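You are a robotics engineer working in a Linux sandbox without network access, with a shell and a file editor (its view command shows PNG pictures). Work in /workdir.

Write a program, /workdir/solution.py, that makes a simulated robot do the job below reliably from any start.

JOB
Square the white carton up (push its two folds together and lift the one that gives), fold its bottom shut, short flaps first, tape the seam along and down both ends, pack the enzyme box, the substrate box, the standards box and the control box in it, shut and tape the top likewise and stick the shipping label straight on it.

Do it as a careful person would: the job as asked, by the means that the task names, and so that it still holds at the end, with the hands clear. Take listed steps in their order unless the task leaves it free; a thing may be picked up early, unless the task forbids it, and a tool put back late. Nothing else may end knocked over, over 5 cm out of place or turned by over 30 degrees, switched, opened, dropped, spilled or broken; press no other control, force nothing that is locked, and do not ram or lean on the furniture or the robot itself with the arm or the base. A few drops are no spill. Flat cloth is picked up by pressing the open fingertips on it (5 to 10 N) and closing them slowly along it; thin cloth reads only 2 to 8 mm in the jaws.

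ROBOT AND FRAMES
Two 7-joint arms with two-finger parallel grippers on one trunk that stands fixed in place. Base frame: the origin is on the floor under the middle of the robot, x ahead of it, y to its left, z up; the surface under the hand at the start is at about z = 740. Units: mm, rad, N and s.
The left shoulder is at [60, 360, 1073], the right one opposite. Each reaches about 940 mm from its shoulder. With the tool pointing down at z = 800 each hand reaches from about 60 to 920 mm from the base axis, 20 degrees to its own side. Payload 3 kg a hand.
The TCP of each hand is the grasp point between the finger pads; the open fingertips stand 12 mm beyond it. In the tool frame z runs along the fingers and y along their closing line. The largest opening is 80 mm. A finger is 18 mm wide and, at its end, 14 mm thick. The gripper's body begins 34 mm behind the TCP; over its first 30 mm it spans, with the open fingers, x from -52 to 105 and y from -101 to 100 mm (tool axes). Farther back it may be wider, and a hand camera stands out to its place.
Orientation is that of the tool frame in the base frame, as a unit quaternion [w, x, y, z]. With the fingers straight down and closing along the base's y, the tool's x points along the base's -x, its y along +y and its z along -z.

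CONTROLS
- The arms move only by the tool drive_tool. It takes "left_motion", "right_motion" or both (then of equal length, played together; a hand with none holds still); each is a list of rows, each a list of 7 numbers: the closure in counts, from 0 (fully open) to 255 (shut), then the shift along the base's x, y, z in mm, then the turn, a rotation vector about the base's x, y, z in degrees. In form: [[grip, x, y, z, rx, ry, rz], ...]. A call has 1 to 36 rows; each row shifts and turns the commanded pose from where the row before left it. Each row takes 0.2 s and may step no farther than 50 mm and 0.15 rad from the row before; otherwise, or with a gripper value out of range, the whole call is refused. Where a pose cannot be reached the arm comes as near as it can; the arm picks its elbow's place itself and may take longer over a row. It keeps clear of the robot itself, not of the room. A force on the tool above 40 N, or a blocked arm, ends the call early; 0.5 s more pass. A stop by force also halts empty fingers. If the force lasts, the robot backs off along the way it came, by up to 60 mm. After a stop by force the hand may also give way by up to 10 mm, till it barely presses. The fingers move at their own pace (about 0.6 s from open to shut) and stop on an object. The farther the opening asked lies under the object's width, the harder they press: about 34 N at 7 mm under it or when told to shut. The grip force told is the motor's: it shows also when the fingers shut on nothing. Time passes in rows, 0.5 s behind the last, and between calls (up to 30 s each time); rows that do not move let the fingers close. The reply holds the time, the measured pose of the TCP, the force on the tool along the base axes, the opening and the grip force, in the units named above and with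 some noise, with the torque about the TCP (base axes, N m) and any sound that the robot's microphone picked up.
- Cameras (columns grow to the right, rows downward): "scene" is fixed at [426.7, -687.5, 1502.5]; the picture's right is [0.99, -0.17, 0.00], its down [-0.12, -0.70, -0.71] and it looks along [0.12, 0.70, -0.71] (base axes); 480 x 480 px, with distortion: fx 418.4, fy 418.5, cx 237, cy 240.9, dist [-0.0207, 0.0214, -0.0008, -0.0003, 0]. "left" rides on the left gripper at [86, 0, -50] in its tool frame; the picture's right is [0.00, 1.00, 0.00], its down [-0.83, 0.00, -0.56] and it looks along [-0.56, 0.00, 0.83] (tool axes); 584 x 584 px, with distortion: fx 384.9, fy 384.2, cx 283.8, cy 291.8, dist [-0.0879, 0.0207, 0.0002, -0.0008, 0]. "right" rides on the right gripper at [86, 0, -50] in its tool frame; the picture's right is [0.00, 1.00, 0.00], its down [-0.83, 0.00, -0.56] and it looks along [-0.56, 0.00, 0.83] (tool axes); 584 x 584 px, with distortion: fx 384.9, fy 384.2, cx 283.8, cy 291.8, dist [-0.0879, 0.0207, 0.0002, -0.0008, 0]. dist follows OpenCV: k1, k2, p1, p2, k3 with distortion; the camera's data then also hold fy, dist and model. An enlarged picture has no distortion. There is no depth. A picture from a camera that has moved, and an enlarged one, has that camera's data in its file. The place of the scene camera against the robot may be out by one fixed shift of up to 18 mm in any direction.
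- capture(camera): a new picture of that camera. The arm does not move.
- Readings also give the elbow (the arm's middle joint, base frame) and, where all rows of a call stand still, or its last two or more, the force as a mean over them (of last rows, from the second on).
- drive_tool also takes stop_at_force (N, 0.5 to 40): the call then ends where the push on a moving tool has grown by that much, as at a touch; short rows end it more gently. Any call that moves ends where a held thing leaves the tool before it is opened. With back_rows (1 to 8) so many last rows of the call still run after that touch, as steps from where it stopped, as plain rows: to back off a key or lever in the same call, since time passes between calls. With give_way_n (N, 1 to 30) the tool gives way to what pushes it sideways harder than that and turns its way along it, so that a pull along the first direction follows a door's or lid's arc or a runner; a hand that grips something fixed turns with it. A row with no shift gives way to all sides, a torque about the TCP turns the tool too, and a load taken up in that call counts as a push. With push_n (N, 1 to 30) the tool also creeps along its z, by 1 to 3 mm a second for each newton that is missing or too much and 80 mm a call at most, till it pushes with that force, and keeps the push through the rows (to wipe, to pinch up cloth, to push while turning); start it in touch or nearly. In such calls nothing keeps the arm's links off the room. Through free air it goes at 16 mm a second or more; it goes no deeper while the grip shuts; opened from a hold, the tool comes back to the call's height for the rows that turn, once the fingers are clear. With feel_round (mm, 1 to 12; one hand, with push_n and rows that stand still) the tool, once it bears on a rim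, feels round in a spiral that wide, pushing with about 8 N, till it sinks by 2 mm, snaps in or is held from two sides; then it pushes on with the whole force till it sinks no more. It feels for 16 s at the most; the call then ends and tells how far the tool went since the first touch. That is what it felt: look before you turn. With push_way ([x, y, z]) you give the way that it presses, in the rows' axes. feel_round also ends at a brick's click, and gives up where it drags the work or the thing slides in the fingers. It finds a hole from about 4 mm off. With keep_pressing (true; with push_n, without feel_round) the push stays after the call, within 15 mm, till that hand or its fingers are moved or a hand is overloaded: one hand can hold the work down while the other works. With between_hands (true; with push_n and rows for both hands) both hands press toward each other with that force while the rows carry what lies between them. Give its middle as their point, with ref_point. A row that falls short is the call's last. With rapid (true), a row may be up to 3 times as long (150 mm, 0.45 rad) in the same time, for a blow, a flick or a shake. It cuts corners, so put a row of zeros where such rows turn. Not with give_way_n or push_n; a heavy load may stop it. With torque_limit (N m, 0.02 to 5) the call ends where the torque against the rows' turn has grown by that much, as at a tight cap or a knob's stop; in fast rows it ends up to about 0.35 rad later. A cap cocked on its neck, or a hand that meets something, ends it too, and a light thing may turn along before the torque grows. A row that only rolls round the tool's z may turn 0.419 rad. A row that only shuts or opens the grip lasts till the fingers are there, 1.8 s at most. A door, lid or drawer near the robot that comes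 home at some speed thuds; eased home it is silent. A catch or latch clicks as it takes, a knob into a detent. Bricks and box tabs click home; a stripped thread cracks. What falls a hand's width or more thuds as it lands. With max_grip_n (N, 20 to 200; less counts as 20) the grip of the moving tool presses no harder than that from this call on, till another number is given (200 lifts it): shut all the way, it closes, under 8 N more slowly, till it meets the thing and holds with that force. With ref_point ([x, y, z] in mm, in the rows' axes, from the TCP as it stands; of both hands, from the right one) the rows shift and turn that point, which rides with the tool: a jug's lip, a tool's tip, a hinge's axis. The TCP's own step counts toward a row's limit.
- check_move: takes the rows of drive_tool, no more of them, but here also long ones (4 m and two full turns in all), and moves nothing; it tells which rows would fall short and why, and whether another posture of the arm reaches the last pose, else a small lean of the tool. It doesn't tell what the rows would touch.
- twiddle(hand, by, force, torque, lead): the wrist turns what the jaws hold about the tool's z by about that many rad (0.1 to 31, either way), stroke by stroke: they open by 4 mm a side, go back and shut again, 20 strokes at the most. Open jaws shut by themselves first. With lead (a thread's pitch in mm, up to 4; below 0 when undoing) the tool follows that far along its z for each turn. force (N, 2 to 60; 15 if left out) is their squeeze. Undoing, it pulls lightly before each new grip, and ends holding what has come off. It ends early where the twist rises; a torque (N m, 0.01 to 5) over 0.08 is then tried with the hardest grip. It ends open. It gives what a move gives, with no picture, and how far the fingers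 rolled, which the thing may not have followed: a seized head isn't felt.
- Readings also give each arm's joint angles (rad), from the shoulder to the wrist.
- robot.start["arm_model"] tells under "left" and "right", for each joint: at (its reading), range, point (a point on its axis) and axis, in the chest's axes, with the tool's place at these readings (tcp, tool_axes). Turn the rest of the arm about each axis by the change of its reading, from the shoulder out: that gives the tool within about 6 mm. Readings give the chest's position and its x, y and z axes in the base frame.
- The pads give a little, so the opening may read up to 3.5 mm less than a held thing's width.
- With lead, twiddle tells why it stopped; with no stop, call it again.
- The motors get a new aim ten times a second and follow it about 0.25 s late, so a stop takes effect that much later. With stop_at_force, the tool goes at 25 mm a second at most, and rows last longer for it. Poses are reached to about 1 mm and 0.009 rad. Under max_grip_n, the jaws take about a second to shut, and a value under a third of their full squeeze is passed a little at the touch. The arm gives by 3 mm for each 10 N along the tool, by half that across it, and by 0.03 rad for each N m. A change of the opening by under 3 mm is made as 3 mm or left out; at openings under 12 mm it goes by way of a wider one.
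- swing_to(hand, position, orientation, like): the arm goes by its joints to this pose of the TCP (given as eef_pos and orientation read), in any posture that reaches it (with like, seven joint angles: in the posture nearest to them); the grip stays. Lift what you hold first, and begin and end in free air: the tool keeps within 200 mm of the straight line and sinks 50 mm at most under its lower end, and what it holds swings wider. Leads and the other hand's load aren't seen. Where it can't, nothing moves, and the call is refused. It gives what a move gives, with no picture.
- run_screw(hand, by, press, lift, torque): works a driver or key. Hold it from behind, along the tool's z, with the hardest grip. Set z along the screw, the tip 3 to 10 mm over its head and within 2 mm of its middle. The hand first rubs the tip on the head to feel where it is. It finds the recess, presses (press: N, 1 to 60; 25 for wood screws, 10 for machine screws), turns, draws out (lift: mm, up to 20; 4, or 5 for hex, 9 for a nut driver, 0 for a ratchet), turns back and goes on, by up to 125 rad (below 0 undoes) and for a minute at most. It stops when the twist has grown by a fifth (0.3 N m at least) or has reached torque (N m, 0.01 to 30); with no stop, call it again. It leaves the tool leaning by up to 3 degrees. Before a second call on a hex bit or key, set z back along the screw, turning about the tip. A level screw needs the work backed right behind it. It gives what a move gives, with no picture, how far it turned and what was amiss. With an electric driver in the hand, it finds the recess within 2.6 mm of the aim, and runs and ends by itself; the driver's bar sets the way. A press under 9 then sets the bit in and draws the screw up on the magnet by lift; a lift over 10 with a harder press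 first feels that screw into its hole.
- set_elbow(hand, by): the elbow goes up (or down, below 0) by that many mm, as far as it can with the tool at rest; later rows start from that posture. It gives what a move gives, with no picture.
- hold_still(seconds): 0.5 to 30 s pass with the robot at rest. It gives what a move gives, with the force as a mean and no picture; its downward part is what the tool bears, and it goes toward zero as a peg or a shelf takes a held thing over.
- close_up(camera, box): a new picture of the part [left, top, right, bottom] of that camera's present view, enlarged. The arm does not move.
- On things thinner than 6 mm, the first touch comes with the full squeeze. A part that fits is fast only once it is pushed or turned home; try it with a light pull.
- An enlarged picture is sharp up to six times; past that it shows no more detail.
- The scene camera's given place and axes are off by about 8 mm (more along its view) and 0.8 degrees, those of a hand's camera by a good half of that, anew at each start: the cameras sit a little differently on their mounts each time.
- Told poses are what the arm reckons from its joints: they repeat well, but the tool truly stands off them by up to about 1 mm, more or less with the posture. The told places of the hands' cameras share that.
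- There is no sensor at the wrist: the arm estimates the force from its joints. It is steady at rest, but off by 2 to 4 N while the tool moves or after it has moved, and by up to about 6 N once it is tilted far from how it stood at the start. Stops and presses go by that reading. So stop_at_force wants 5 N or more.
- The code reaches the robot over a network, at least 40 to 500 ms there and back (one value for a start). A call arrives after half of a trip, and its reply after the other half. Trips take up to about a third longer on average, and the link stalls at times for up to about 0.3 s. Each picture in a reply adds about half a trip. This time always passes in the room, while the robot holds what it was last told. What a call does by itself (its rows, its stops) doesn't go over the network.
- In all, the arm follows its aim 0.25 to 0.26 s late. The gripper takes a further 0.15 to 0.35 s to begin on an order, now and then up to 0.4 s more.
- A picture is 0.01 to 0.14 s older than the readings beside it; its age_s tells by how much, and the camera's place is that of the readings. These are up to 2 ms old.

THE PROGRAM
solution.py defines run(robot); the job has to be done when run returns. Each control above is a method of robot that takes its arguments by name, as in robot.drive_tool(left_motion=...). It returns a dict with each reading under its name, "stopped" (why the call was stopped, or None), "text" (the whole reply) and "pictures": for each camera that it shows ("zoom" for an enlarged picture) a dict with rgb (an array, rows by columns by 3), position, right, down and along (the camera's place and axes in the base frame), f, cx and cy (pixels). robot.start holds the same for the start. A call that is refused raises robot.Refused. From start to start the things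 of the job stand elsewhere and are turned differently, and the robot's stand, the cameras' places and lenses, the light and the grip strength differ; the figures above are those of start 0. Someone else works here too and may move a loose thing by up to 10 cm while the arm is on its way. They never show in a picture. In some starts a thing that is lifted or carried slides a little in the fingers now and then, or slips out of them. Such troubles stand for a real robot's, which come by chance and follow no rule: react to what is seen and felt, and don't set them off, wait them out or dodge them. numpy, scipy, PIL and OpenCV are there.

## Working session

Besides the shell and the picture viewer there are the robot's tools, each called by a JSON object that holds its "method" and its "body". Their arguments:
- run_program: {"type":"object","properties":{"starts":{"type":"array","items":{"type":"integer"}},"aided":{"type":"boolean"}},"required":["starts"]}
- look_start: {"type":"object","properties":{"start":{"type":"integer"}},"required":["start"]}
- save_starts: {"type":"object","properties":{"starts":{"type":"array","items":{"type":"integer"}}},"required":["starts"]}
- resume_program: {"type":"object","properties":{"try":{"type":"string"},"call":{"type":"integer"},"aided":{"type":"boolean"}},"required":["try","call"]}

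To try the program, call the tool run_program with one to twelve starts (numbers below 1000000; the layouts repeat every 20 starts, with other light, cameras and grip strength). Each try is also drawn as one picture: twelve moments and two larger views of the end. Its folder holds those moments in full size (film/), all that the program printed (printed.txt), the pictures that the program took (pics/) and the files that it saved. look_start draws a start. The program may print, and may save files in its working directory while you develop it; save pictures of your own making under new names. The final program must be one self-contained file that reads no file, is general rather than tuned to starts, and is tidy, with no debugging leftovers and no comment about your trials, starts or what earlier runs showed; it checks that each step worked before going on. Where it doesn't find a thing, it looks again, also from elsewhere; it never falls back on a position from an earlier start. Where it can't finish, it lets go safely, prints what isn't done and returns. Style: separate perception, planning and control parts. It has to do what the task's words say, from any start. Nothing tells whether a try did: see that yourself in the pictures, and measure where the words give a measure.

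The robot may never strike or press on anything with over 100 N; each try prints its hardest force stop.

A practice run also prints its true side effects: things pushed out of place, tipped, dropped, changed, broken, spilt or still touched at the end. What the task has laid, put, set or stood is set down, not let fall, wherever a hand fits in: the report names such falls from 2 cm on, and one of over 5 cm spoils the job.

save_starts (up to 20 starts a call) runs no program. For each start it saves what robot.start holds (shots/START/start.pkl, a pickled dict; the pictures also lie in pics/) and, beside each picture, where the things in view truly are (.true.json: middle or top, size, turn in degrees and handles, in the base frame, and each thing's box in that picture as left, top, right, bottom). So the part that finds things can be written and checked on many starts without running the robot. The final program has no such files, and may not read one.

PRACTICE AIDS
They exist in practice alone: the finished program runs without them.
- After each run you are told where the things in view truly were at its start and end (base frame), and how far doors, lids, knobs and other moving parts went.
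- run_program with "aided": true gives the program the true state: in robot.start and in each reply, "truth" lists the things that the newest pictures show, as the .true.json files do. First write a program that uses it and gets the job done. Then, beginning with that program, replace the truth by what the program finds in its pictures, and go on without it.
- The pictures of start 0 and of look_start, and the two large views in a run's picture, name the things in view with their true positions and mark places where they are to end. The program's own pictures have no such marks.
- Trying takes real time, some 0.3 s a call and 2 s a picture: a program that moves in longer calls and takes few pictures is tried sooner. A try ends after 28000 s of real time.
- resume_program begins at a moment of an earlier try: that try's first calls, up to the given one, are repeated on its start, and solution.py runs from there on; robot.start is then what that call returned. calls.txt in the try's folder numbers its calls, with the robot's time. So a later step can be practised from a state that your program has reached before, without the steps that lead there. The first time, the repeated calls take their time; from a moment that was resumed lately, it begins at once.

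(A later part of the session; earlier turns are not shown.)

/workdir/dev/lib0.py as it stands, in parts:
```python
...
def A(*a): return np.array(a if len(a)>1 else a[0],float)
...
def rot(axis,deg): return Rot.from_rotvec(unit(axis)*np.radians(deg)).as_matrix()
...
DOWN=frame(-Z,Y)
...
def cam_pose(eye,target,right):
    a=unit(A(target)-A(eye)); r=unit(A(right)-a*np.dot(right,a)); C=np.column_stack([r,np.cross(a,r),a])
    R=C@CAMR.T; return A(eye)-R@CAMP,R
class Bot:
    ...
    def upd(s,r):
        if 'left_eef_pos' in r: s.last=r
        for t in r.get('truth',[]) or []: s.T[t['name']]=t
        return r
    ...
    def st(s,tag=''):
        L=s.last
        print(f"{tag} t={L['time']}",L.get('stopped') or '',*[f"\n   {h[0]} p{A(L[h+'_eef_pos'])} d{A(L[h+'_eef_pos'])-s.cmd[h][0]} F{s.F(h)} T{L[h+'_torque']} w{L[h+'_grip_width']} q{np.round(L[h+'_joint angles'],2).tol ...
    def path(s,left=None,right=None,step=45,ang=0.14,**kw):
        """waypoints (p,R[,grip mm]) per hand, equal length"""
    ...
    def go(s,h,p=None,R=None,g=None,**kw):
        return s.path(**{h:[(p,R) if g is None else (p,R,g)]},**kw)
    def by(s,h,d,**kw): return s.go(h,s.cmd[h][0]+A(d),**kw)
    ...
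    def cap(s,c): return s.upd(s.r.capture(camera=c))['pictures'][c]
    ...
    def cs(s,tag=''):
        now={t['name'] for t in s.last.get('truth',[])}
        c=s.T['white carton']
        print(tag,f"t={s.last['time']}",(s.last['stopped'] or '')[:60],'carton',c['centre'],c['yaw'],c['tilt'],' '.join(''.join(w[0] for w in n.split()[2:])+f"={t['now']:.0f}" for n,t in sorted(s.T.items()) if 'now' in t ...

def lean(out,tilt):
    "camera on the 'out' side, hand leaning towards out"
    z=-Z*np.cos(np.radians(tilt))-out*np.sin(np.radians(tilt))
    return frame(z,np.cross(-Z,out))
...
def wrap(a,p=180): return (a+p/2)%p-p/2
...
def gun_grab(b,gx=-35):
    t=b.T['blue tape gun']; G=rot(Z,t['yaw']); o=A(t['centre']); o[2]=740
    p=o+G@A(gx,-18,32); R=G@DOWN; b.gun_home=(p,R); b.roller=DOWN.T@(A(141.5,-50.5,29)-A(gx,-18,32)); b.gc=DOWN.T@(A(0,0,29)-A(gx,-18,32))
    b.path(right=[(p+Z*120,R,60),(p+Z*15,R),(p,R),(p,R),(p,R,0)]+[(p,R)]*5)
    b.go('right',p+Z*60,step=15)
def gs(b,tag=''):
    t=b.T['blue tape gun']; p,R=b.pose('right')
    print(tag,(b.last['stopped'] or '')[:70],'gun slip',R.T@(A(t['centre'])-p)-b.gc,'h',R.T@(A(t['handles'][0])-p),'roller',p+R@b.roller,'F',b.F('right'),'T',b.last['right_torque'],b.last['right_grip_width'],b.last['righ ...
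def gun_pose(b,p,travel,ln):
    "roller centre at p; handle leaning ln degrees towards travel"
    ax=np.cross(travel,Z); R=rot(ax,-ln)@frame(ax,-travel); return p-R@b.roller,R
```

View /workdir/tmp/m1.jpg

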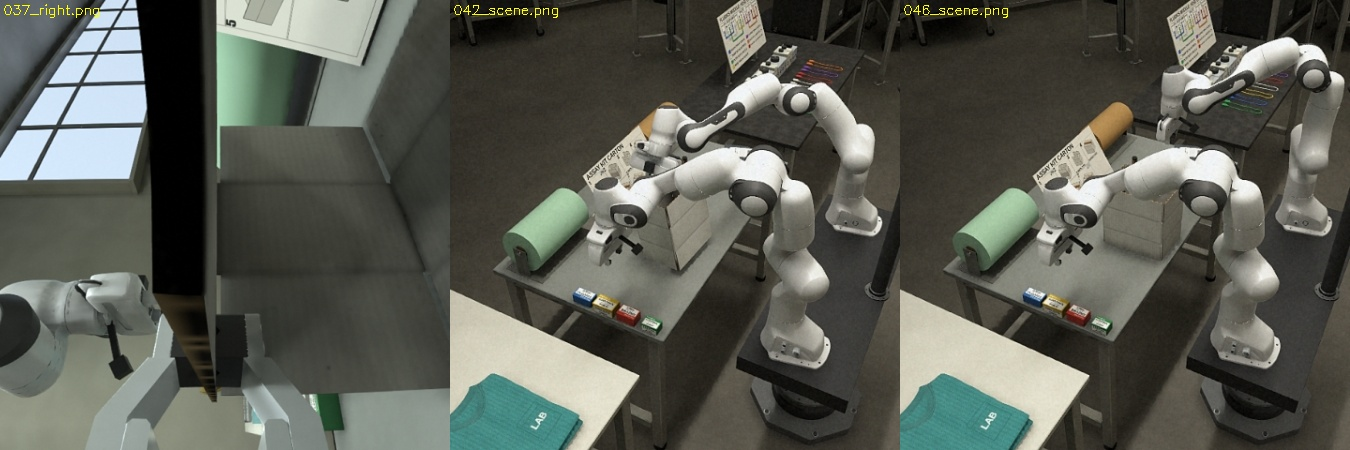

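```bash
cd /workdir
cat >> dev/steps.py <<'E'
def upright(b):
    "centre on table, long axis (~+x), short axis (~+y)"
    t=b.T['white carton']; a=np.radians(wrap(t['yaw'])); e=A(np.cos(a),np.sin(a),0); n=np.cross(Z,e)
    m=(A(t['centre'])+A(b.T['white carton back wall']['centre']))/2; h=m[2]+50.5; m[2]=740
    return m,e,n,h
def short_flap(b,hand,s,amax=135,hold=3):
    m,e,n,h=upright(b); out=e*s; cam=-n if hand=='right' else n
    H=m+out*121.75-cam*22; H[2]=h-3.5
    def P(a,dr=0):
        d=Z*np.cos(np.radians(a))-out*np.sin(np.radians(a)); f=out*np.cos(np.radians(a))+Z*np.sin(np.radians(a))
        R=rot(np.cross(out,Z),12*np.clip((a-90)/30,0,1))@lean(cam,0)
        if a<=90: return H+d*(85.5+dr)+f*1.75+out*6*a/90+Z*12,R,0
        return H+d*65.5+f*1.75-R@A(0,14*np.sign(R[:,1]@out),12),R,0
    b.path(**{hand:[P(0,50),P(0,10)]}); b.path(**{hand:[P(0,-1)]},step=3); b.cs('tip')
    for a0,a1 in((0,20),(20,45),(45,90),(90,120),(120,amax)):
        b.path(**{hand:[P(a,-1) for a in np.arange(a0+5,a1+1,5)]}); b.cs(a1)
    b.upd(b.r.hold_still(seconds=hold)); b.cap(hand)
    b.path(**{hand:[P(a) for a in np.arange(amax,75,-10)]}); b.by(hand,Z*120); b.cs('rel')
E
cat > dev/e5.py <<'E'
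def run(robot):
    b=Bot(robot); b.go('left',*cam_pose((500,380,1150),(546,50,900),(1,0,0))); b.cap('left')
    short_flap(b,'right',1); b.cap('left'); short_flap(b,'right',-1,hold=10); b.cap('left')
    b.upd(b.r.hold_still(seconds=20)); b.cs()
E
./mk lib0.py steps.py e5.py
```

```text
(no output)
```

{"method": "resume_program", "body": {"try": "012_start12", "call": 33, "aided": true}}

```text
start 12: the program ran to its end; ended at 194 s after 27 calls; force stops 4, the hardest at 62 N; side effects: kit carton right is still touched; picture: runs/013_start12/film.png
truly, at the start (base frame, mm): white carton middle [581.0, 90.0, 742.0], turned -93.0 degrees; enzyme box middle [472.0, 345.0, 758.0], turned 0.0 degrees; white carton inside top [537.0, 92.0, 828.0], turned -93.0 degrees; substrate box middle [620.0, 319.0, 759.0], turned 176.0 degrees; standards box middle [734.0, 297.0, 757.0], turned 45.0 degrees; control box middle [542.0, 499.0, 756.0], turned -172.0 degrees; white carton back top flap middle [666.0, -85.0, 752.0], turned to 0.0 degrees (shut 90.0, open 0.0); white carton back wall middle [572.0, -80.0, 752.0], turned to 178.0 degrees (shut 90.0, open 0.0); leaflet middle [885.0, -17.0, 873.0], turned -89.0 degrees; blue tape gun middle [664.0, -334.0, 769.0], turned 0.0 degrees; white carton left bottom flap middle [494.0, 130.0, 749.0], turned to 0.0 degrees (shut 90.0, open 0.0); white carton left wall middle [583.0, 125.0, 749.0], turned to 2.0 degrees (shut 90.0, open 0.0); white carton back bottom flap middle [478.0, -75.0, 752.0], turned to 0.0 degrees (shut 90.0, open 0.0); white carton front bottom flap middle [488.0, 95.0, 742.0], turned to 0.0 degrees (shut 90.0, open 0.0); white carton front top flap middle [675.0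, 85.0, 742.0], turned to 0.0 degrees (shut 90.0, open 0.0); white carton left top flap middle [673.0, 120.0, 749.0], turned to 0.0 degrees (shut 90.0, open 0.0)
truly, at the end (base frame, mm): white carton middle [262.0, 132.0, 803.0], turned -161.0 degrees; enzyme box middle [551.0, 520.0, 758.0], turned 0.0 degrees; substrate box middle [640.0, 520.0, 759.0], turned -180.0 degrees; standards box middle [729.0, 520.0, 757.0], turned 0.0 degrees; control box middle [460.0, 520.0, 756.0], turned -180.0 degrees; shipping label middle [581.0, -517.0, 815.0], turned -72.0 degrees; white carton left bottom flap middle [296.0, 76.0, 948.0], turned to -0.3 degrees (shut 90.0, open 0.0); white carton left wall middle [353.0, 76.0, 878.0], turned to 74.8 degrees (shut 90.0, open 0.0); white carton left top flap middle [411.0, 76.0, 809.0], turned to -0.1 degrees (shut 90.0, open 0.0); white carton front bottom flap middle [202.0, 131.0, 875.0], turned to 0.3 degrees (shut 90.0, open 0.0); white carton back bottom flap middle [203.0, -39.0, 875.0], turned to 3.6 degrees (shut 90.0, open 0.0); white carton back wall middle [263.0, -42.0, 804.0], turned to 105.2 degrees (shut 90.0, open 0.0)
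truly, parts that move: white carton back top flap turns from 90 (shut) to 0 (open) degrees: 0 at the start, -16.9 to 5.4 on the way, -2.4 at the end; white carton back wall turns from 90 (shut) to 0 (open) degrees: 178 at the start, 45 to 178 on the way, 105.2 at the end; white carton left bottom flap turns from 90 (shut) to 0 (open) degrees: 0 at the start, -6.6 to 2.3 on the way, -0.3 at the end; white carton left wall turns from 90 (shut) to 0 (open) degrees: 2 at the start, 2 to 135 on the way, 74.8 at the end; white carton back bottom flap turns from 90 (shut) to 0 (open) degrees: 0 at the start, -9.2 to 11.2 on the way, 3.6 at the end; white carton front bottom flap turns from 90 (shut) to 0 (open) degrees: 0 at the start, 0 to 0.9 on the way, 0.3 at the end; white carton front top flap turns from 90 (shut) to 0 (open) degrees: 0 at the start, -1.4 to 6.8 on the way, 1.1 at the end; white carton left top flap turns from 90 (shut) to 0 (open) degrees: 0 at the start, -0.1 to 0 on the way, -0.1 at the end
tip t=133.0  carton [549.0, 135.0, 876.0] -178.0 90 bbf=3 btf=-3 ftf=1 lw=87 rw=87 FL [ 1. -1. -1.] FR [-1.1  0.4  3.3]
20 t=134.5  carton [526.0, 134.0, 876.0] -178.0 90 bbf=3 btf=-2 ftf=1 lbf=2 lw=86 rw=86 FL [ 0.6 -1.   1.8] FR [ 2.2 -0.6  8.2]
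45 t=136.2  carton [504.0, 133.0, 876.0] -178.0 90 bbf=3 btf=-2 ftf=1 lbf=2 lw=85 rw=85 FL [ 0.4 -0.6  0. ] FR [12.   0.1 34.5]
90 t=137.2 stopped in row 2 (right hand): the force on the tool passed  carton [493.0, 132.0, 876.0] -178.0 90 bbf=3 btf=-2 ftf=1 lbf=2 lw=85 rw=85 FL [-0.5  0.  -0.7] FR [-0.3 -0.7  1.4]
120 t=138.5 stopped in row 3 (right hand): the force on the tool passed  carton [493.0, 133.0, 876.0] -177.0 90 bbf=3 btf=-3 ftf=2 lbf=2 lw=85 rw=85 FL [-0.2 -1.8  1.1] FR [ 0.4 -1.3  5. ]
135 t=139.6 stopped in row 2 (right hand): the force on the tool passed  carton [492.0, 132.0, 876.0] -176.0 90 bbf=3 btf=-3 ftf=1 lbf=2 lw=87 rw=87 FL [ 1.1 -0.5  1.2] FR [ 0.1 -1.3  1.8]
rel t=146.0  carton [542.0, 133.0, 954.0] -174.0 88 bbf=3 ftf=1 lbf=-7 lw=85 rw=85 FL [-1.8 -1.5 -0.3] FR [-0.3  0.2 -2.8]
tip t=149.7  carton [260.0, 129.0, 805.0] -161.0 81 bbf=4 ftf=1 lw=75 rw=75 FL [ 0.6  0.2 -0.7] FR [-0.3 -1.3  0.4]
20 t=151.2  carton [260.0, 129.0, 805.0] -161.0 81 bbf=4 ftf=1 lw=75 FL [ 0.7 -0.2  0. ] FR [-2.1  0.5  0.4]
45 t=152.9  carton [261.0, 130.0, 804.0] -161.0 81 bbf=4 ftf=1 lw=75 FL [ 0.  -0.4 -0.4] FR [-1.7  0.5 -0.3]
90 t=155.4  carton [261.0, 130.0, 804.0] -161.0 81 bbf=4 ftf=1 lw=75 rw=75 FL [-0.4 -0.8 -0.2] FR [-0.4 -1.6  1. ]
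120 t=157.4  carton [261.0, 131.0, 804.0] -161.0 81 bbf=4 ftf=1 lw=75 rw=75 FL [0.2 0.1 1.9] FR [-0.5 -0.8 -0.2]
135 t=158.7  carton [261.0, 131.0, 804.0] -161.0 81 bbf=4 ftf=1 lw=75 rw=75 FL [0.3 0.  2.1] FR [-1.4 -0.7  0. ]
rel t=173.1  carton [262.0, 132.0, 803.0] -161.0 80 bbf=4 lw=75 FL [-0.1  0.1  0.5] FR [-0.1 -0.8 -0.6]
 t=194.0  carton [262.0, 132.0, 803.0] -161.0 80 bbf=4 lw=75 FL [0.  0.2 0.3] FR [-0.2 -0.6 -0.6]
```

```bash
cd /workdir; N=5 ./v 5 350; tail -2 runs/013*/calls.txt
```

```text
59 173.3 s capture
60 194.0 s hold_still
```

View /workdir/tmp/m1.jpg

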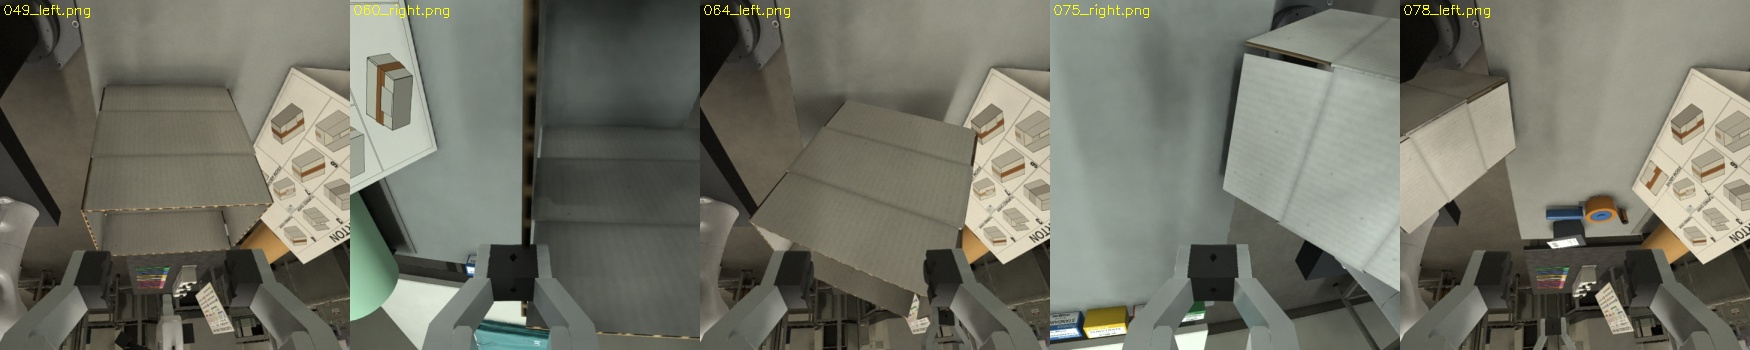

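```bash
cd /workdir; cat >> dev/steps.py <<'E'
def spread(b,amax=50,hold=3):
    m,e,n,h=upright(b); m[2]=h
    def P(out,a,dr=0,gap=0):
        d=Z*np.cos(np.radians(a))+out*np.sin(np.radians(a)); f=-out*np.cos(np.radians(a))+Z*np.sin(np.radians(a))
        R=lean(out,10); return m+out*86.75+d*(68+dr)+f*(1.75+gap)-R@A(8,0,9),R,60
    both=lambda L,**k:b.path(left=[P(n,*x) for x in L],right=[P(-n,*x) for x in L],**k)
    b.path(left=[P(n,0,70,-60)],right=[P(-n,0,70,-60)])
    print(both([(0,50,15),(0,0,15)],step=15)); b.st()
    both([(a,) for a in range(0,amax+1,5)]); b.cs('spread'); b.upd(b.r.hold_still(seconds=hold))
    both([(a,) for a in range(amax,14,-5)]); b.path(**{k:[(b.cmd[k][0]+Z*70,None),(b.cmd[k][0]+Z*70+s*n*150,None)] for k,s in(('left',1),('right',-1))}); b.cs('rel')
E
python3 - <<'E'
s=open('/workdir/dev/steps.py').read()
s=s.replace("b.path(**{hand:[P(a,-1) for a in np.arange(a0+5,a1+1,5)]}); b.cs(a1)","stop=b.path(**{hand:[P(a,-1) for a in np.arange(a0+5,a1+1,5)]}); b.cs(a1); assert not stop or a1>90")
open('/workdir/dev/steps.py','w').write(s)
E
cat > dev/e5.py <<'E'
def run(robot):
    b=Bot(robot); spread(b); b.go('left',*cam_pose((500,330,1200),(546,50,900),(1,0,0))); b.cap('left')
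    short_flap(b,'right',1); b.cap('left'); short_flap(b,'right',-1,hold=10); b.cap('left')
    b.upd(b.r.hold_still(seconds=20)); b.cs()
E
./mk lib0.py steps.py e5.py
```

```text
(no output)
```

{"method": "resume_program", "body": {"try": "012_start12", "call": 33, "aided": true}}

```text
start 12: the program ran to its end; ended at 212 s after 33 calls; force stops 0; side effects: none; picture: runs/014_start12/film.png
truly, at the start (base frame, mm): white carton middle [581.0, 90.0, 742.0], turned -93.0 degrees; enzyme box middle [472.0, 345.0, 758.0], turned 0.0 degrees; white carton inside top [537.0, 92.0, 828.0], turned -93.0 degrees; substrate box middle [620.0, 319.0, 759.0], turned 176.0 degrees; standards box middle [734.0, 297.0, 757.0], turned 45.0 degrees; control box middle [542.0, 499.0, 756.0], turned -172.0 degrees; white carton back top flap middle [666.0, -85.0, 752.0], turned to 0.0 degrees (shut 90.0, open 0.0); white carton back wall middle [572.0, -80.0, 752.0], turned to 178.0 degrees (shut 90.0, open 0.0); leaflet middle [885.0, -17.0, 873.0], turned -89.0 degrees; blue tape gun middle [664.0, -334.0, 769.0], turned 0.0 degrees; white carton left bottom flap middle [494.0, 130.0, 749.0], turned to 0.0 degrees (shut 90.0, open 0.0); white carton left wall middle [583.0, 125.0, 749.0], turned to 2.0 degrees (shut 90.0, open 0.0); white carton back bottom flap middle [478.0, -75.0, 752.0], turned to 0.0 degrees (shut 90.0, open 0.0); white carton front bottom flap middle [488.0, 95.0, 742.0], turned to 0.0 degrees (shut 90.0, open 0.0); white carton front top flap middle [675.0, 85.0, 742.0], turned to 0.0 degrees (shut 90.0, open 0.0); white carton left top flap middle [673.0, 120.0, 749.0], turned to 0.0 degrees (shut 90.0, open 0.0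)
truly, at the end (base frame, mm): white carton middle [547.0, 137.0, 876.0], turned -179.0 degrees; enzyme box middle [551.0, 520.0, 758.0], turned 0.0 degrees; white carton inside top [549.0, 50.0, 921.0], turned -179.0 degrees; substrate box middle [640.0, 520.0, 759.0], turned -180.0 degrees; standards box middle [729.0, 520.0, 757.0], turned 0.0 degrees; control box middle [460.0, 520.0, 756.0], turned -180.0 degrees; shipping label middle [581.0, -517.0, 815.0], turned -72.0 degrees; white carton front bottom flap middle [546.0, 156.0, 966.0], turned to -26.5 degrees (shut 90.0, open 0.0); white carton right bottom flap middle [466.0, 47.0, 933.0], turned to 77.4 degrees (shut 90.0, open 0.0); white carton back bottom flap middle [545.0, -56.0, 966.0], turned to -26.4 degrees (shut 90.0, open 0.0); white carton left bottom flap middle [626.0, 53.0, 935.0], turned to 74.5 degrees (shut 90.0, open 0.0); white carton right wall middle [424.0, 47.0, 876.0], turned to 87.9 degrees (shut 90.0, open 0.0); white carton back wall middle [545.0, -37.0, 876.0], turned to 92.1 degrees (shut 90.0, open 0.0); white carton left wall middle [667.0, 53.0, 876.0], turned to 87.9 degrees (shut 90.0, open 0.0); white carton front top flap middle [547.0, 136.0, 783.0], turned to 0.7 degrees (shut 90.0, open 0.0); white carton right top flap middle [424.0, 47.0, 787.0], turned to 0.2 degrees (shut 90.0, open 0.0)
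truly, parts that move: white carton back top flap turns from 90 (shut) to 0 (open) degrees: 0 at the start, -2.7 to 0 on the way, -1.8 at the end; white carton back wall turns from 90 (shut) to 0 (open) degrees: 178 at the start, 91.7 to 178 on the way, 92.1 at the end; white carton left bottom flap turns from 90 (shut) to 0 (open) degrees: 0 at the start, 0 to 128.5 on the way, 74.5 at the end; white carton left wall turns from 90 (shut) to 0 (open) degrees: 2 at the start, 2 to 88.3 on the way, 87.9 at the end; white carton back bottom flap turns from 90 (shut) to 0 (open) degrees: 0 at the start, -50.4 to 3.2 on the way, -26.4 at the end; white carton front bottom flap turns from 90 (shut) to 0 (open) degrees: 0 at the start, -50.5 to 0.4 on the way, -26.5 at the end; white carton front top flap turns from 90 (shut) to 0 (open) degrees: 0 at the start, 0 to 1.5 on the way, 0.7 at the end; white carton left top flap turns from 90 (shut) to 0 (open) degrees: 0 at the start, -0.2 to 0 on the way, -0.2 at the end
0.2 -0.4  0.7] T[0.09, 0.14, 0.02] w59.8 q[-0.48, 0.05, 0.92, 2.24, 0.16, 0.8, -1.2] 
   r p[ 548.4  -15.  1006.2] d[-0.3  0.1  1.4] F[-0.1 -0.5  0.8] T[0.08, -0.04, 0.12] w60.2 q[0.6, 0.18, -0.02, 2.04, 0.2, 0.84, -1.15]
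spread t=133.6  carton [547.0, 136.0, 876.0] -178.0 90 bbf=-50 btf=-2 fbf=-50 ftf=1 rw=87 FL [ 0.8 -5.8  3.3] FR [-1.6  5.8  4.1]
rel t=141.6  carton [548.0, 136.0, 876.0] -178.0 90 bbf=-26 btf=-2 fbf=-27 ftf=1 rw=87 FL [ 2.   0.5 -1.1] FR [-0.7 -0.5 -0.6]
tip t=147.8  carton [548.0, 136.0, 876.0] -178.0 90 bbf=-26 fbf=-27 ftf=1 lw=87 rw=87 FL [1.1 0.5 0. ] FR [ 0.3 -0.8  2.4]
20 t=149.3  carton [539.0, 135.0, 876.0] -178.0 90 bbf=-26 fbf=-27 ftf=1 lbf=13 lw=88 rw=88 FL [1.3 0.9 0.2] FR [ 3.1 -0.2  4.8]
45 t=151.0  carton [543.0, 135.0, 880.0] -178.0 90 bbf=-26 fbf=-27 lbf=43 lw=88 rw=88 FL [0.9 0.9 0. ] FR [-1.8  0.9  7.7]
90 t=153.5  carton [554.0, 134.0, 876.0] -179.0 90 bbf=-26 fbf=-26 lbf=89 lw=88 rw=88 FL [ 1.7  1.  -0.6] FR [-2.2 -0.5  3.1]
120 t=155.4  carton [555.0, 134.0, 876.0] -179.0 90 bbf=-26 btf=-2 fbf=-26 ftf=1 lbf=115 lw=88 rw=88 FL [ 1.8  0.3 -0.9] FR [ 0.  -1.   2.4]
135 t=156.7  carton [556.0, 135.0, 876.0] -179.0 90 bbf=-26 btf=-2 fbf=-26 ftf=1 lbf=128 lw=88 rw=88 FL [ 1.5 -0.1 -0.8] FR [-1.2 -0.9  3. ]
rel t=163.9  carton [557.0, 135.0, 876.0] -179.0 90 bbf=-26 fbf=-26 ftf=1 lbf=74 lw=88 rw=88 FL [ 1.1 -1.3 -0.1] FR [-1.6 -0.9 -1.1]
tip t=167.6  carton [557.0, 135.0, 876.0] -179.0 90 bbf=-26 fbf=-26 ftf=1 lbf=74 lw=88 rw=88 FL [1.1 1.2 0.3] FR [-1.1 -0.3  2. ]
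20 t=169.1  carton [563.0, 135.0, 876.0] -179.0 90 bbf=-26 fbf=-26 ftf=1 lbf=74 lw=88 rbf=14 rw=88 FL [-0.7 -0.3  0.2] FR [-4.2 -2.   6.7]
45 t=170.8  carton [559.0, 136.0, 880.0] -179.0 90 bbf=-26 fbf=-26 ftf=2 lbf=74 lw=88 rbf=44 rw=88 FL [-1.5 -0.4  0.1] FR [ 1.6 -0.5  5.6]
90 t=173.4  carton [550.0, 137.0, 876.0] -179.0 90 bbf=-26 fbf=-26 ftf=1 lbf=74 lw=88 rbf=90 rw=88 FL [-0.4 -0.2 -0.4] FR [1.8 0.2 2.9]
120 t=175.3  carton [548.0, 138.0, 876.0] -179.0 90 bbf=-26 fbf=-26 ftf=1 lbf=96 lw=88 rbf=115 rw=88 FL [-0.8 -0.5 -0.4] FR [-0.3 -1.   5.3]
135 t=176.6  carton [547.0, 137.0, 876.0] -179.0 90 bbf=-26 btf=-2 fbf=-26 ftf=1 lbf=106 rbf=128 rw=88 FL [-1.  -0.6 -0.4] FR [ 2.3 -1.   5.5]
rel t=191.0  carton [547.0, 137.0, 876.0] -179.0 90 bbf=-26 fbf=-26 ftf=1 lbf=74 lw=88 rbf=77 rw=88 FL [-1.4 -1.5 -1. ] FR [-0.8 -0.5 -1.2]
 t=212.0  carton [547.0, 137.0, 876.0] -179.0 90 bbf=-26 fbf=-26 ftf=1 lbf=74 lw=88 rbf=77 rw=88 FL [-1.1 -1.4 -1.2] FR [-0.4 -0.7 -1.2]
```

```bash
cd /workdir; N=5 ./v 5 350; tail -2 runs/014*/calls.txt
```

```text
65 191.2 s capture
66 212.0 s hold_still
```

View /workdir/tmp/m1.jpg

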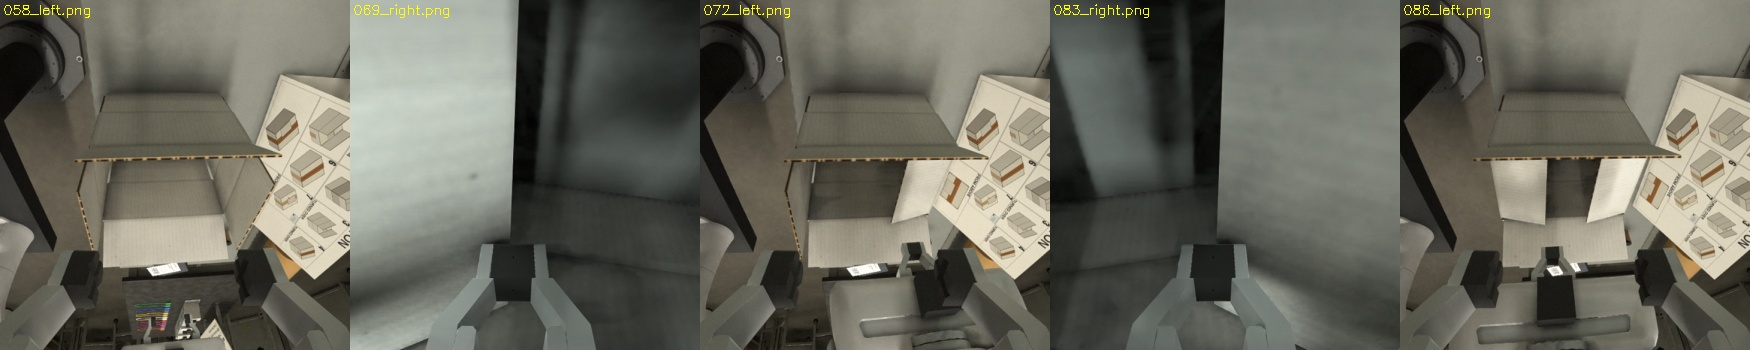

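```bash
cd /workdir
cat >> dev/steps.py <<'E'
def long_flaps(b,hold=10):
    m,e,n,h=upright(b); m[2]=h
    def P(out,a,r=55,gap=0):
        d=Z*np.cos(np.radians(a))-out*np.sin(np.radians(a)); f=out*np.cos(np.radians(a))+Z*np.sin(np.radians(a))
        R=lean(out,np.interp(a,(-30,60),(55,35))); return m+out*86.75+d*r+f*(1.75+gap+5)-R@A(-4,0,7),R,70
    both=lambda L,**k:b.path(left=[P(n,*x) for x in L],right=[P(-n,*x) for x in L],**k)
    up=lambda w:(w[0]+Z*80,)+w[1:]
    b.path(left=[up(P(n,-30,70,30))],right=[up(P(-n,-30,70,30))]); both([(-30,70,30),(-30,70,5)],step=15)
    for a0,a1 in((-30,0),(0,10),(10,20),(20,50),(50,90)):
        stop=both([(a,np.interp(a,(30,90),(70,55))) for a in range(a0+2,a1+1,2)]); b.cs(a1); assert not stop
    b.st(); b.upd(b.r.hold_still(seconds=hold)); b.cs()
    both([(a,) for a in range(90,30,-5)]); b.path(**{k:[(b.cmd[k][0]+Z*70+s*n*150,None)] for k,s in(('left',1),('right',-1))}); b.cs('rel')
def hold_down(b,x=-75,tilt=20):
    m,e,n,h=upright(b); m[2]=h+1.75; R=lean(-e,tilt); p=m+e*x+Z*5-R@A(4,0,7)
    b.path(left=[(p+Z*120,R,44),(p+Z*80,R)]); b.go('left',p-Z*6,step=4); b.cs('held')
E
cat > dev/e5.py <<'E'
def run(robot):
    b=Bot(robot); long_flaps(b); b.cap('scene'); hold_down(b); b.go('right',*cam_pose((600,-220,1100),(546,50,900),(-1,0,0))); b.cap('right'); b.cap('left')
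    b.go('right',(600,-330,1000),DOWN); b.cap('right')
    gun_grab(b); gs(b,'lift')
    m,e,n,h=upright(b); m[2]=h+1.75
    b.path(right=[(b.cmd['right'][0]+A(-100,0,200),None),gun_pose(b,m+e*100-n*250+Z*40,-e,0),gun_pose(b,m+e*150+Z*40,-e,0)],step=30,ang=.1); gs(b,'up'); b.cap('left'); b.cap('scene'); b.cs()
E
./mk lib0.py steps.py e5.py
```

```text
(no output)
```

{"method": "resume_program", "body": {"try": "014_start12", "call": 66, "aided": true}}

```text
start 12: the program crashed; ended at 226 s after 6 calls; force stops 1, the hardest at 44 N; side effects: kit carton back bottom is still touched; kit carton front bottom is still touched; picture: runs/015_start12/film.png
truly, at the start (base frame, mm): white carton middle [581.0, 90.0, 742.0], turned -93.0 degrees; enzyme box middle [472.0, 345.0, 758.0], turned 0.0 degrees; white carton inside top [537.0, 92.0, 828.0], turned -93.0 degrees; substrate box middle [620.0, 319.0, 759.0], turned 176.0 degrees; standards box middle [734.0, 297.0, 757.0], turned 45.0 degrees; control box middle [542.0, 499.0, 756.0], turned -172.0 degrees; white carton back top flap middle [666.0, -85.0, 752.0], turned to 0.0 degrees (shut 90.0, open 0.0); white carton back wall middle [572.0, -80.0, 752.0], turned to 178.0 degrees (shut 90.0, open 0.0); leaflet middle [885.0, -17.0, 873.0], turned -89.0 degrees; blue tape gun middle [664.0, -334.0, 769.0], turned 0.0 degrees; white carton left bottom flap middle [494.0, 130.0, 749.0], turned to 0.0 degrees (shut 90.0, open 0.0); white carton left wall middle [583.0, 125.0, 749.0], turned to 2.0 degrees (shut 90.0, open 0.0); white carton back bottom flap middle [478.0, -75.0, 752.0], turned to 0.0 degrees (shut 90.0, open 0.0); white carton front bottom flap middle [488.0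, 95.0, 742.0], turned to 0.0 degrees (shut 90.0, open 0.0); white carton front top flap middle [675.0, 85.0, 742.0], turned to 0.0 degrees (shut 90.0, open 0.0); white carton left top flap middle [673.0, 120.0, 749.0], turned to 0.0 degrees (shut 90.0, open 0.0)
truly, at the end (base frame, mm): white carton middle [551.0, 135.0, 877.0], turned -180.0 degrees; enzyme box middle [551.0, 520.0, 758.0], turned 0.0 degrees; substrate box middle [640.0, 520.0, 759.0], turned -180.0 degrees; standards box middle [729.0, 520.0, 757.0], turned 0.0 degrees; control box middle [460.0, 520.0, 756.0], turned -180.0 degrees; white carton back bottom flap middle [552.0, -31.0, 970.0], turned to 9.8 degrees (shut 90.0, open 0.0); white carton front bottom flap middle [551.0, 129.0, 970.0], turned to 8.7 degrees (shut 90.0, open 0.0); white carton back wall middle [552.0, -39.0, 877.0], turned to 90.2 degrees (shut 90.0, open 0.0); white carton right bottom flap middle [472.0, 47.0, 933.0], turned to 77.3 degrees (shut 90.0, open 0.0); white carton right wall middle [430.0, 47.0, 876.0], turned to 89.8 degrees (shut 90.0, open 0.0); white carton front top flap middle [552.0, 135.0, 783.0], turned to 0.6 degrees (shut 90.0, open 0.0); white carton right top flap middle [430.0, 47.0, 787.0], turned to 0.2 degrees (shut 90.0, open 0.0); leaflet middle [885.0, -17.0, 873.0], turned -89.0 degrees; blue tape gun middle [664.0, -334.0, 769.0], turned 0.0 degrees
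truly, parts that move: white carton back top flap turns from 90 (shut) to 0 (open) degrees: 0 at the start, -2.7 to 0 on the way, -1.7 at the end; white carton back wall turns from 90 (shut) to 0 (open) degrees: 178 at the start, 90.2 to 178 on the way, 90.2 at the end; white carton left bottom flap turns from 90 (shut) to 0 (open) degrees: 0 at the start, 0 to 128.5 on the way, 74.9 at the end; white carton left wall turns from 90 (shut) to 0 (open) degrees: 2 at the start, 2 to 2 on the way, 2 at the end; white carton back bottom flap turns from 90 (shut) to 0 (open) degrees: 0 at the start, -50.4 to 10.6 on the way, 9.8 at the end; white carton front bottom flap turns from 90 (shut) to 0 (open) degrees: 0 at the start, -50.5 to 9.4 on the way, 8.7 at the end; white carton front top flap turns from 90 (shut) to 0 (open) degrees: 0 at the start, 0 to 1.5 on the way, 0.6 at the end; white carton left top flap turns from 90 (shut) to 0 (open) degrees: 0 at the start, 0 to 0 on the way, 0 at the end
0 t=221.6  carton [548.0, 136.0, 878.0] -179.0 90 bbf=1 btf=-2 fbf=1 ftf=1 lbf=74 rbf=77 rw=88 FL [-1.1  3.2 -1. ] FR [ 0.5 -4.5 -0.8]
10 t=223.3  carton [547.0, 134.0, 878.0] -180.0 90 bbf=10 btf=-2 fbf=8 ftf=1 lbf=75 rbf=78 rw=90 FL [-2.7  8.  -3.4] FR [  3.1 -10.1  -1.5]
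20 t=225.0  carton [550.0, 134.0, 877.0] -180.0 90 bbf=11 btf=-2 fbf=9 ftf=1 lbf=75 rbf=78 rw=90 FL [-1.9 31.4 -2.1] FR [  2.7 -32.5  -1.1]
50 t=226.3 stopped in row 3 (left hand): the force on the tool passed i carton [551.0, 135.0, 877.0] -180.0 90 bbf=10 btf=-2 fbf=9 lbf=75 rbf=77 rw=90 FL [1.4 4.6 0.2] FR [-0.8 -5.5  0.9]
Traceback (most recent call last):
  File "solution.py", line 178, in run
    b=Bot(robot); long_flaps(b); b.cap('scene'); hold_down(b); b.go('right',*cam_pose((600,-220,1100),(546,50,900),(-1,0,0))); b.cap('right'); b.cap('left')
                  ~~~~~~~~~~^^^
  File "solution.py", line 171, in long_flaps
    stop=both([(a,np.interp(a,(30,90),(70,55))) for a in range(a0+2,a1+1,2)]); b.cs(a1); assert not stop
                                                                                                ^^^^^^^^
AssertionError
```

```bash
cd /workdir; N=5 ./v 5 350; tail -2 runs/015*/calls.txt
```

```text
71 225.0 s drive_tool
72 226.3 s drive_tool./v: line 3: cd: 015_start12*/pics: No such file or directory
ls: cannot access '*.png': No such file or directory
Traceback (most recent call last):
  File "/workdir/tmp/mont.py", line 14, in <module>
    mont(sys.argv[4:],sys.argv[1],int(sys.argv[2]),int(sys.argv[3]))
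    ~~~~^^^^^^^^^^^^^^^^^^^^^^^^^^^^^^^^^^^^^^^^^^^^^^^^^^^^^^^^^^^^
  File "/workdir/tmp/mont.py", line 12, in mont
    cv2.imwrite(out,np.vstack([np.hstack(ims[i:i+cols]) for i in range(0,len(ims),cols)]))
                    ~~~~~~~~~^^^^^^^^^^^^^^^^^^^^^^^^^^^^^^^^^^^^^^^^^^^^^^^^^^^^^^^^^^^^
ValueError: need at least one array to concatenate
```

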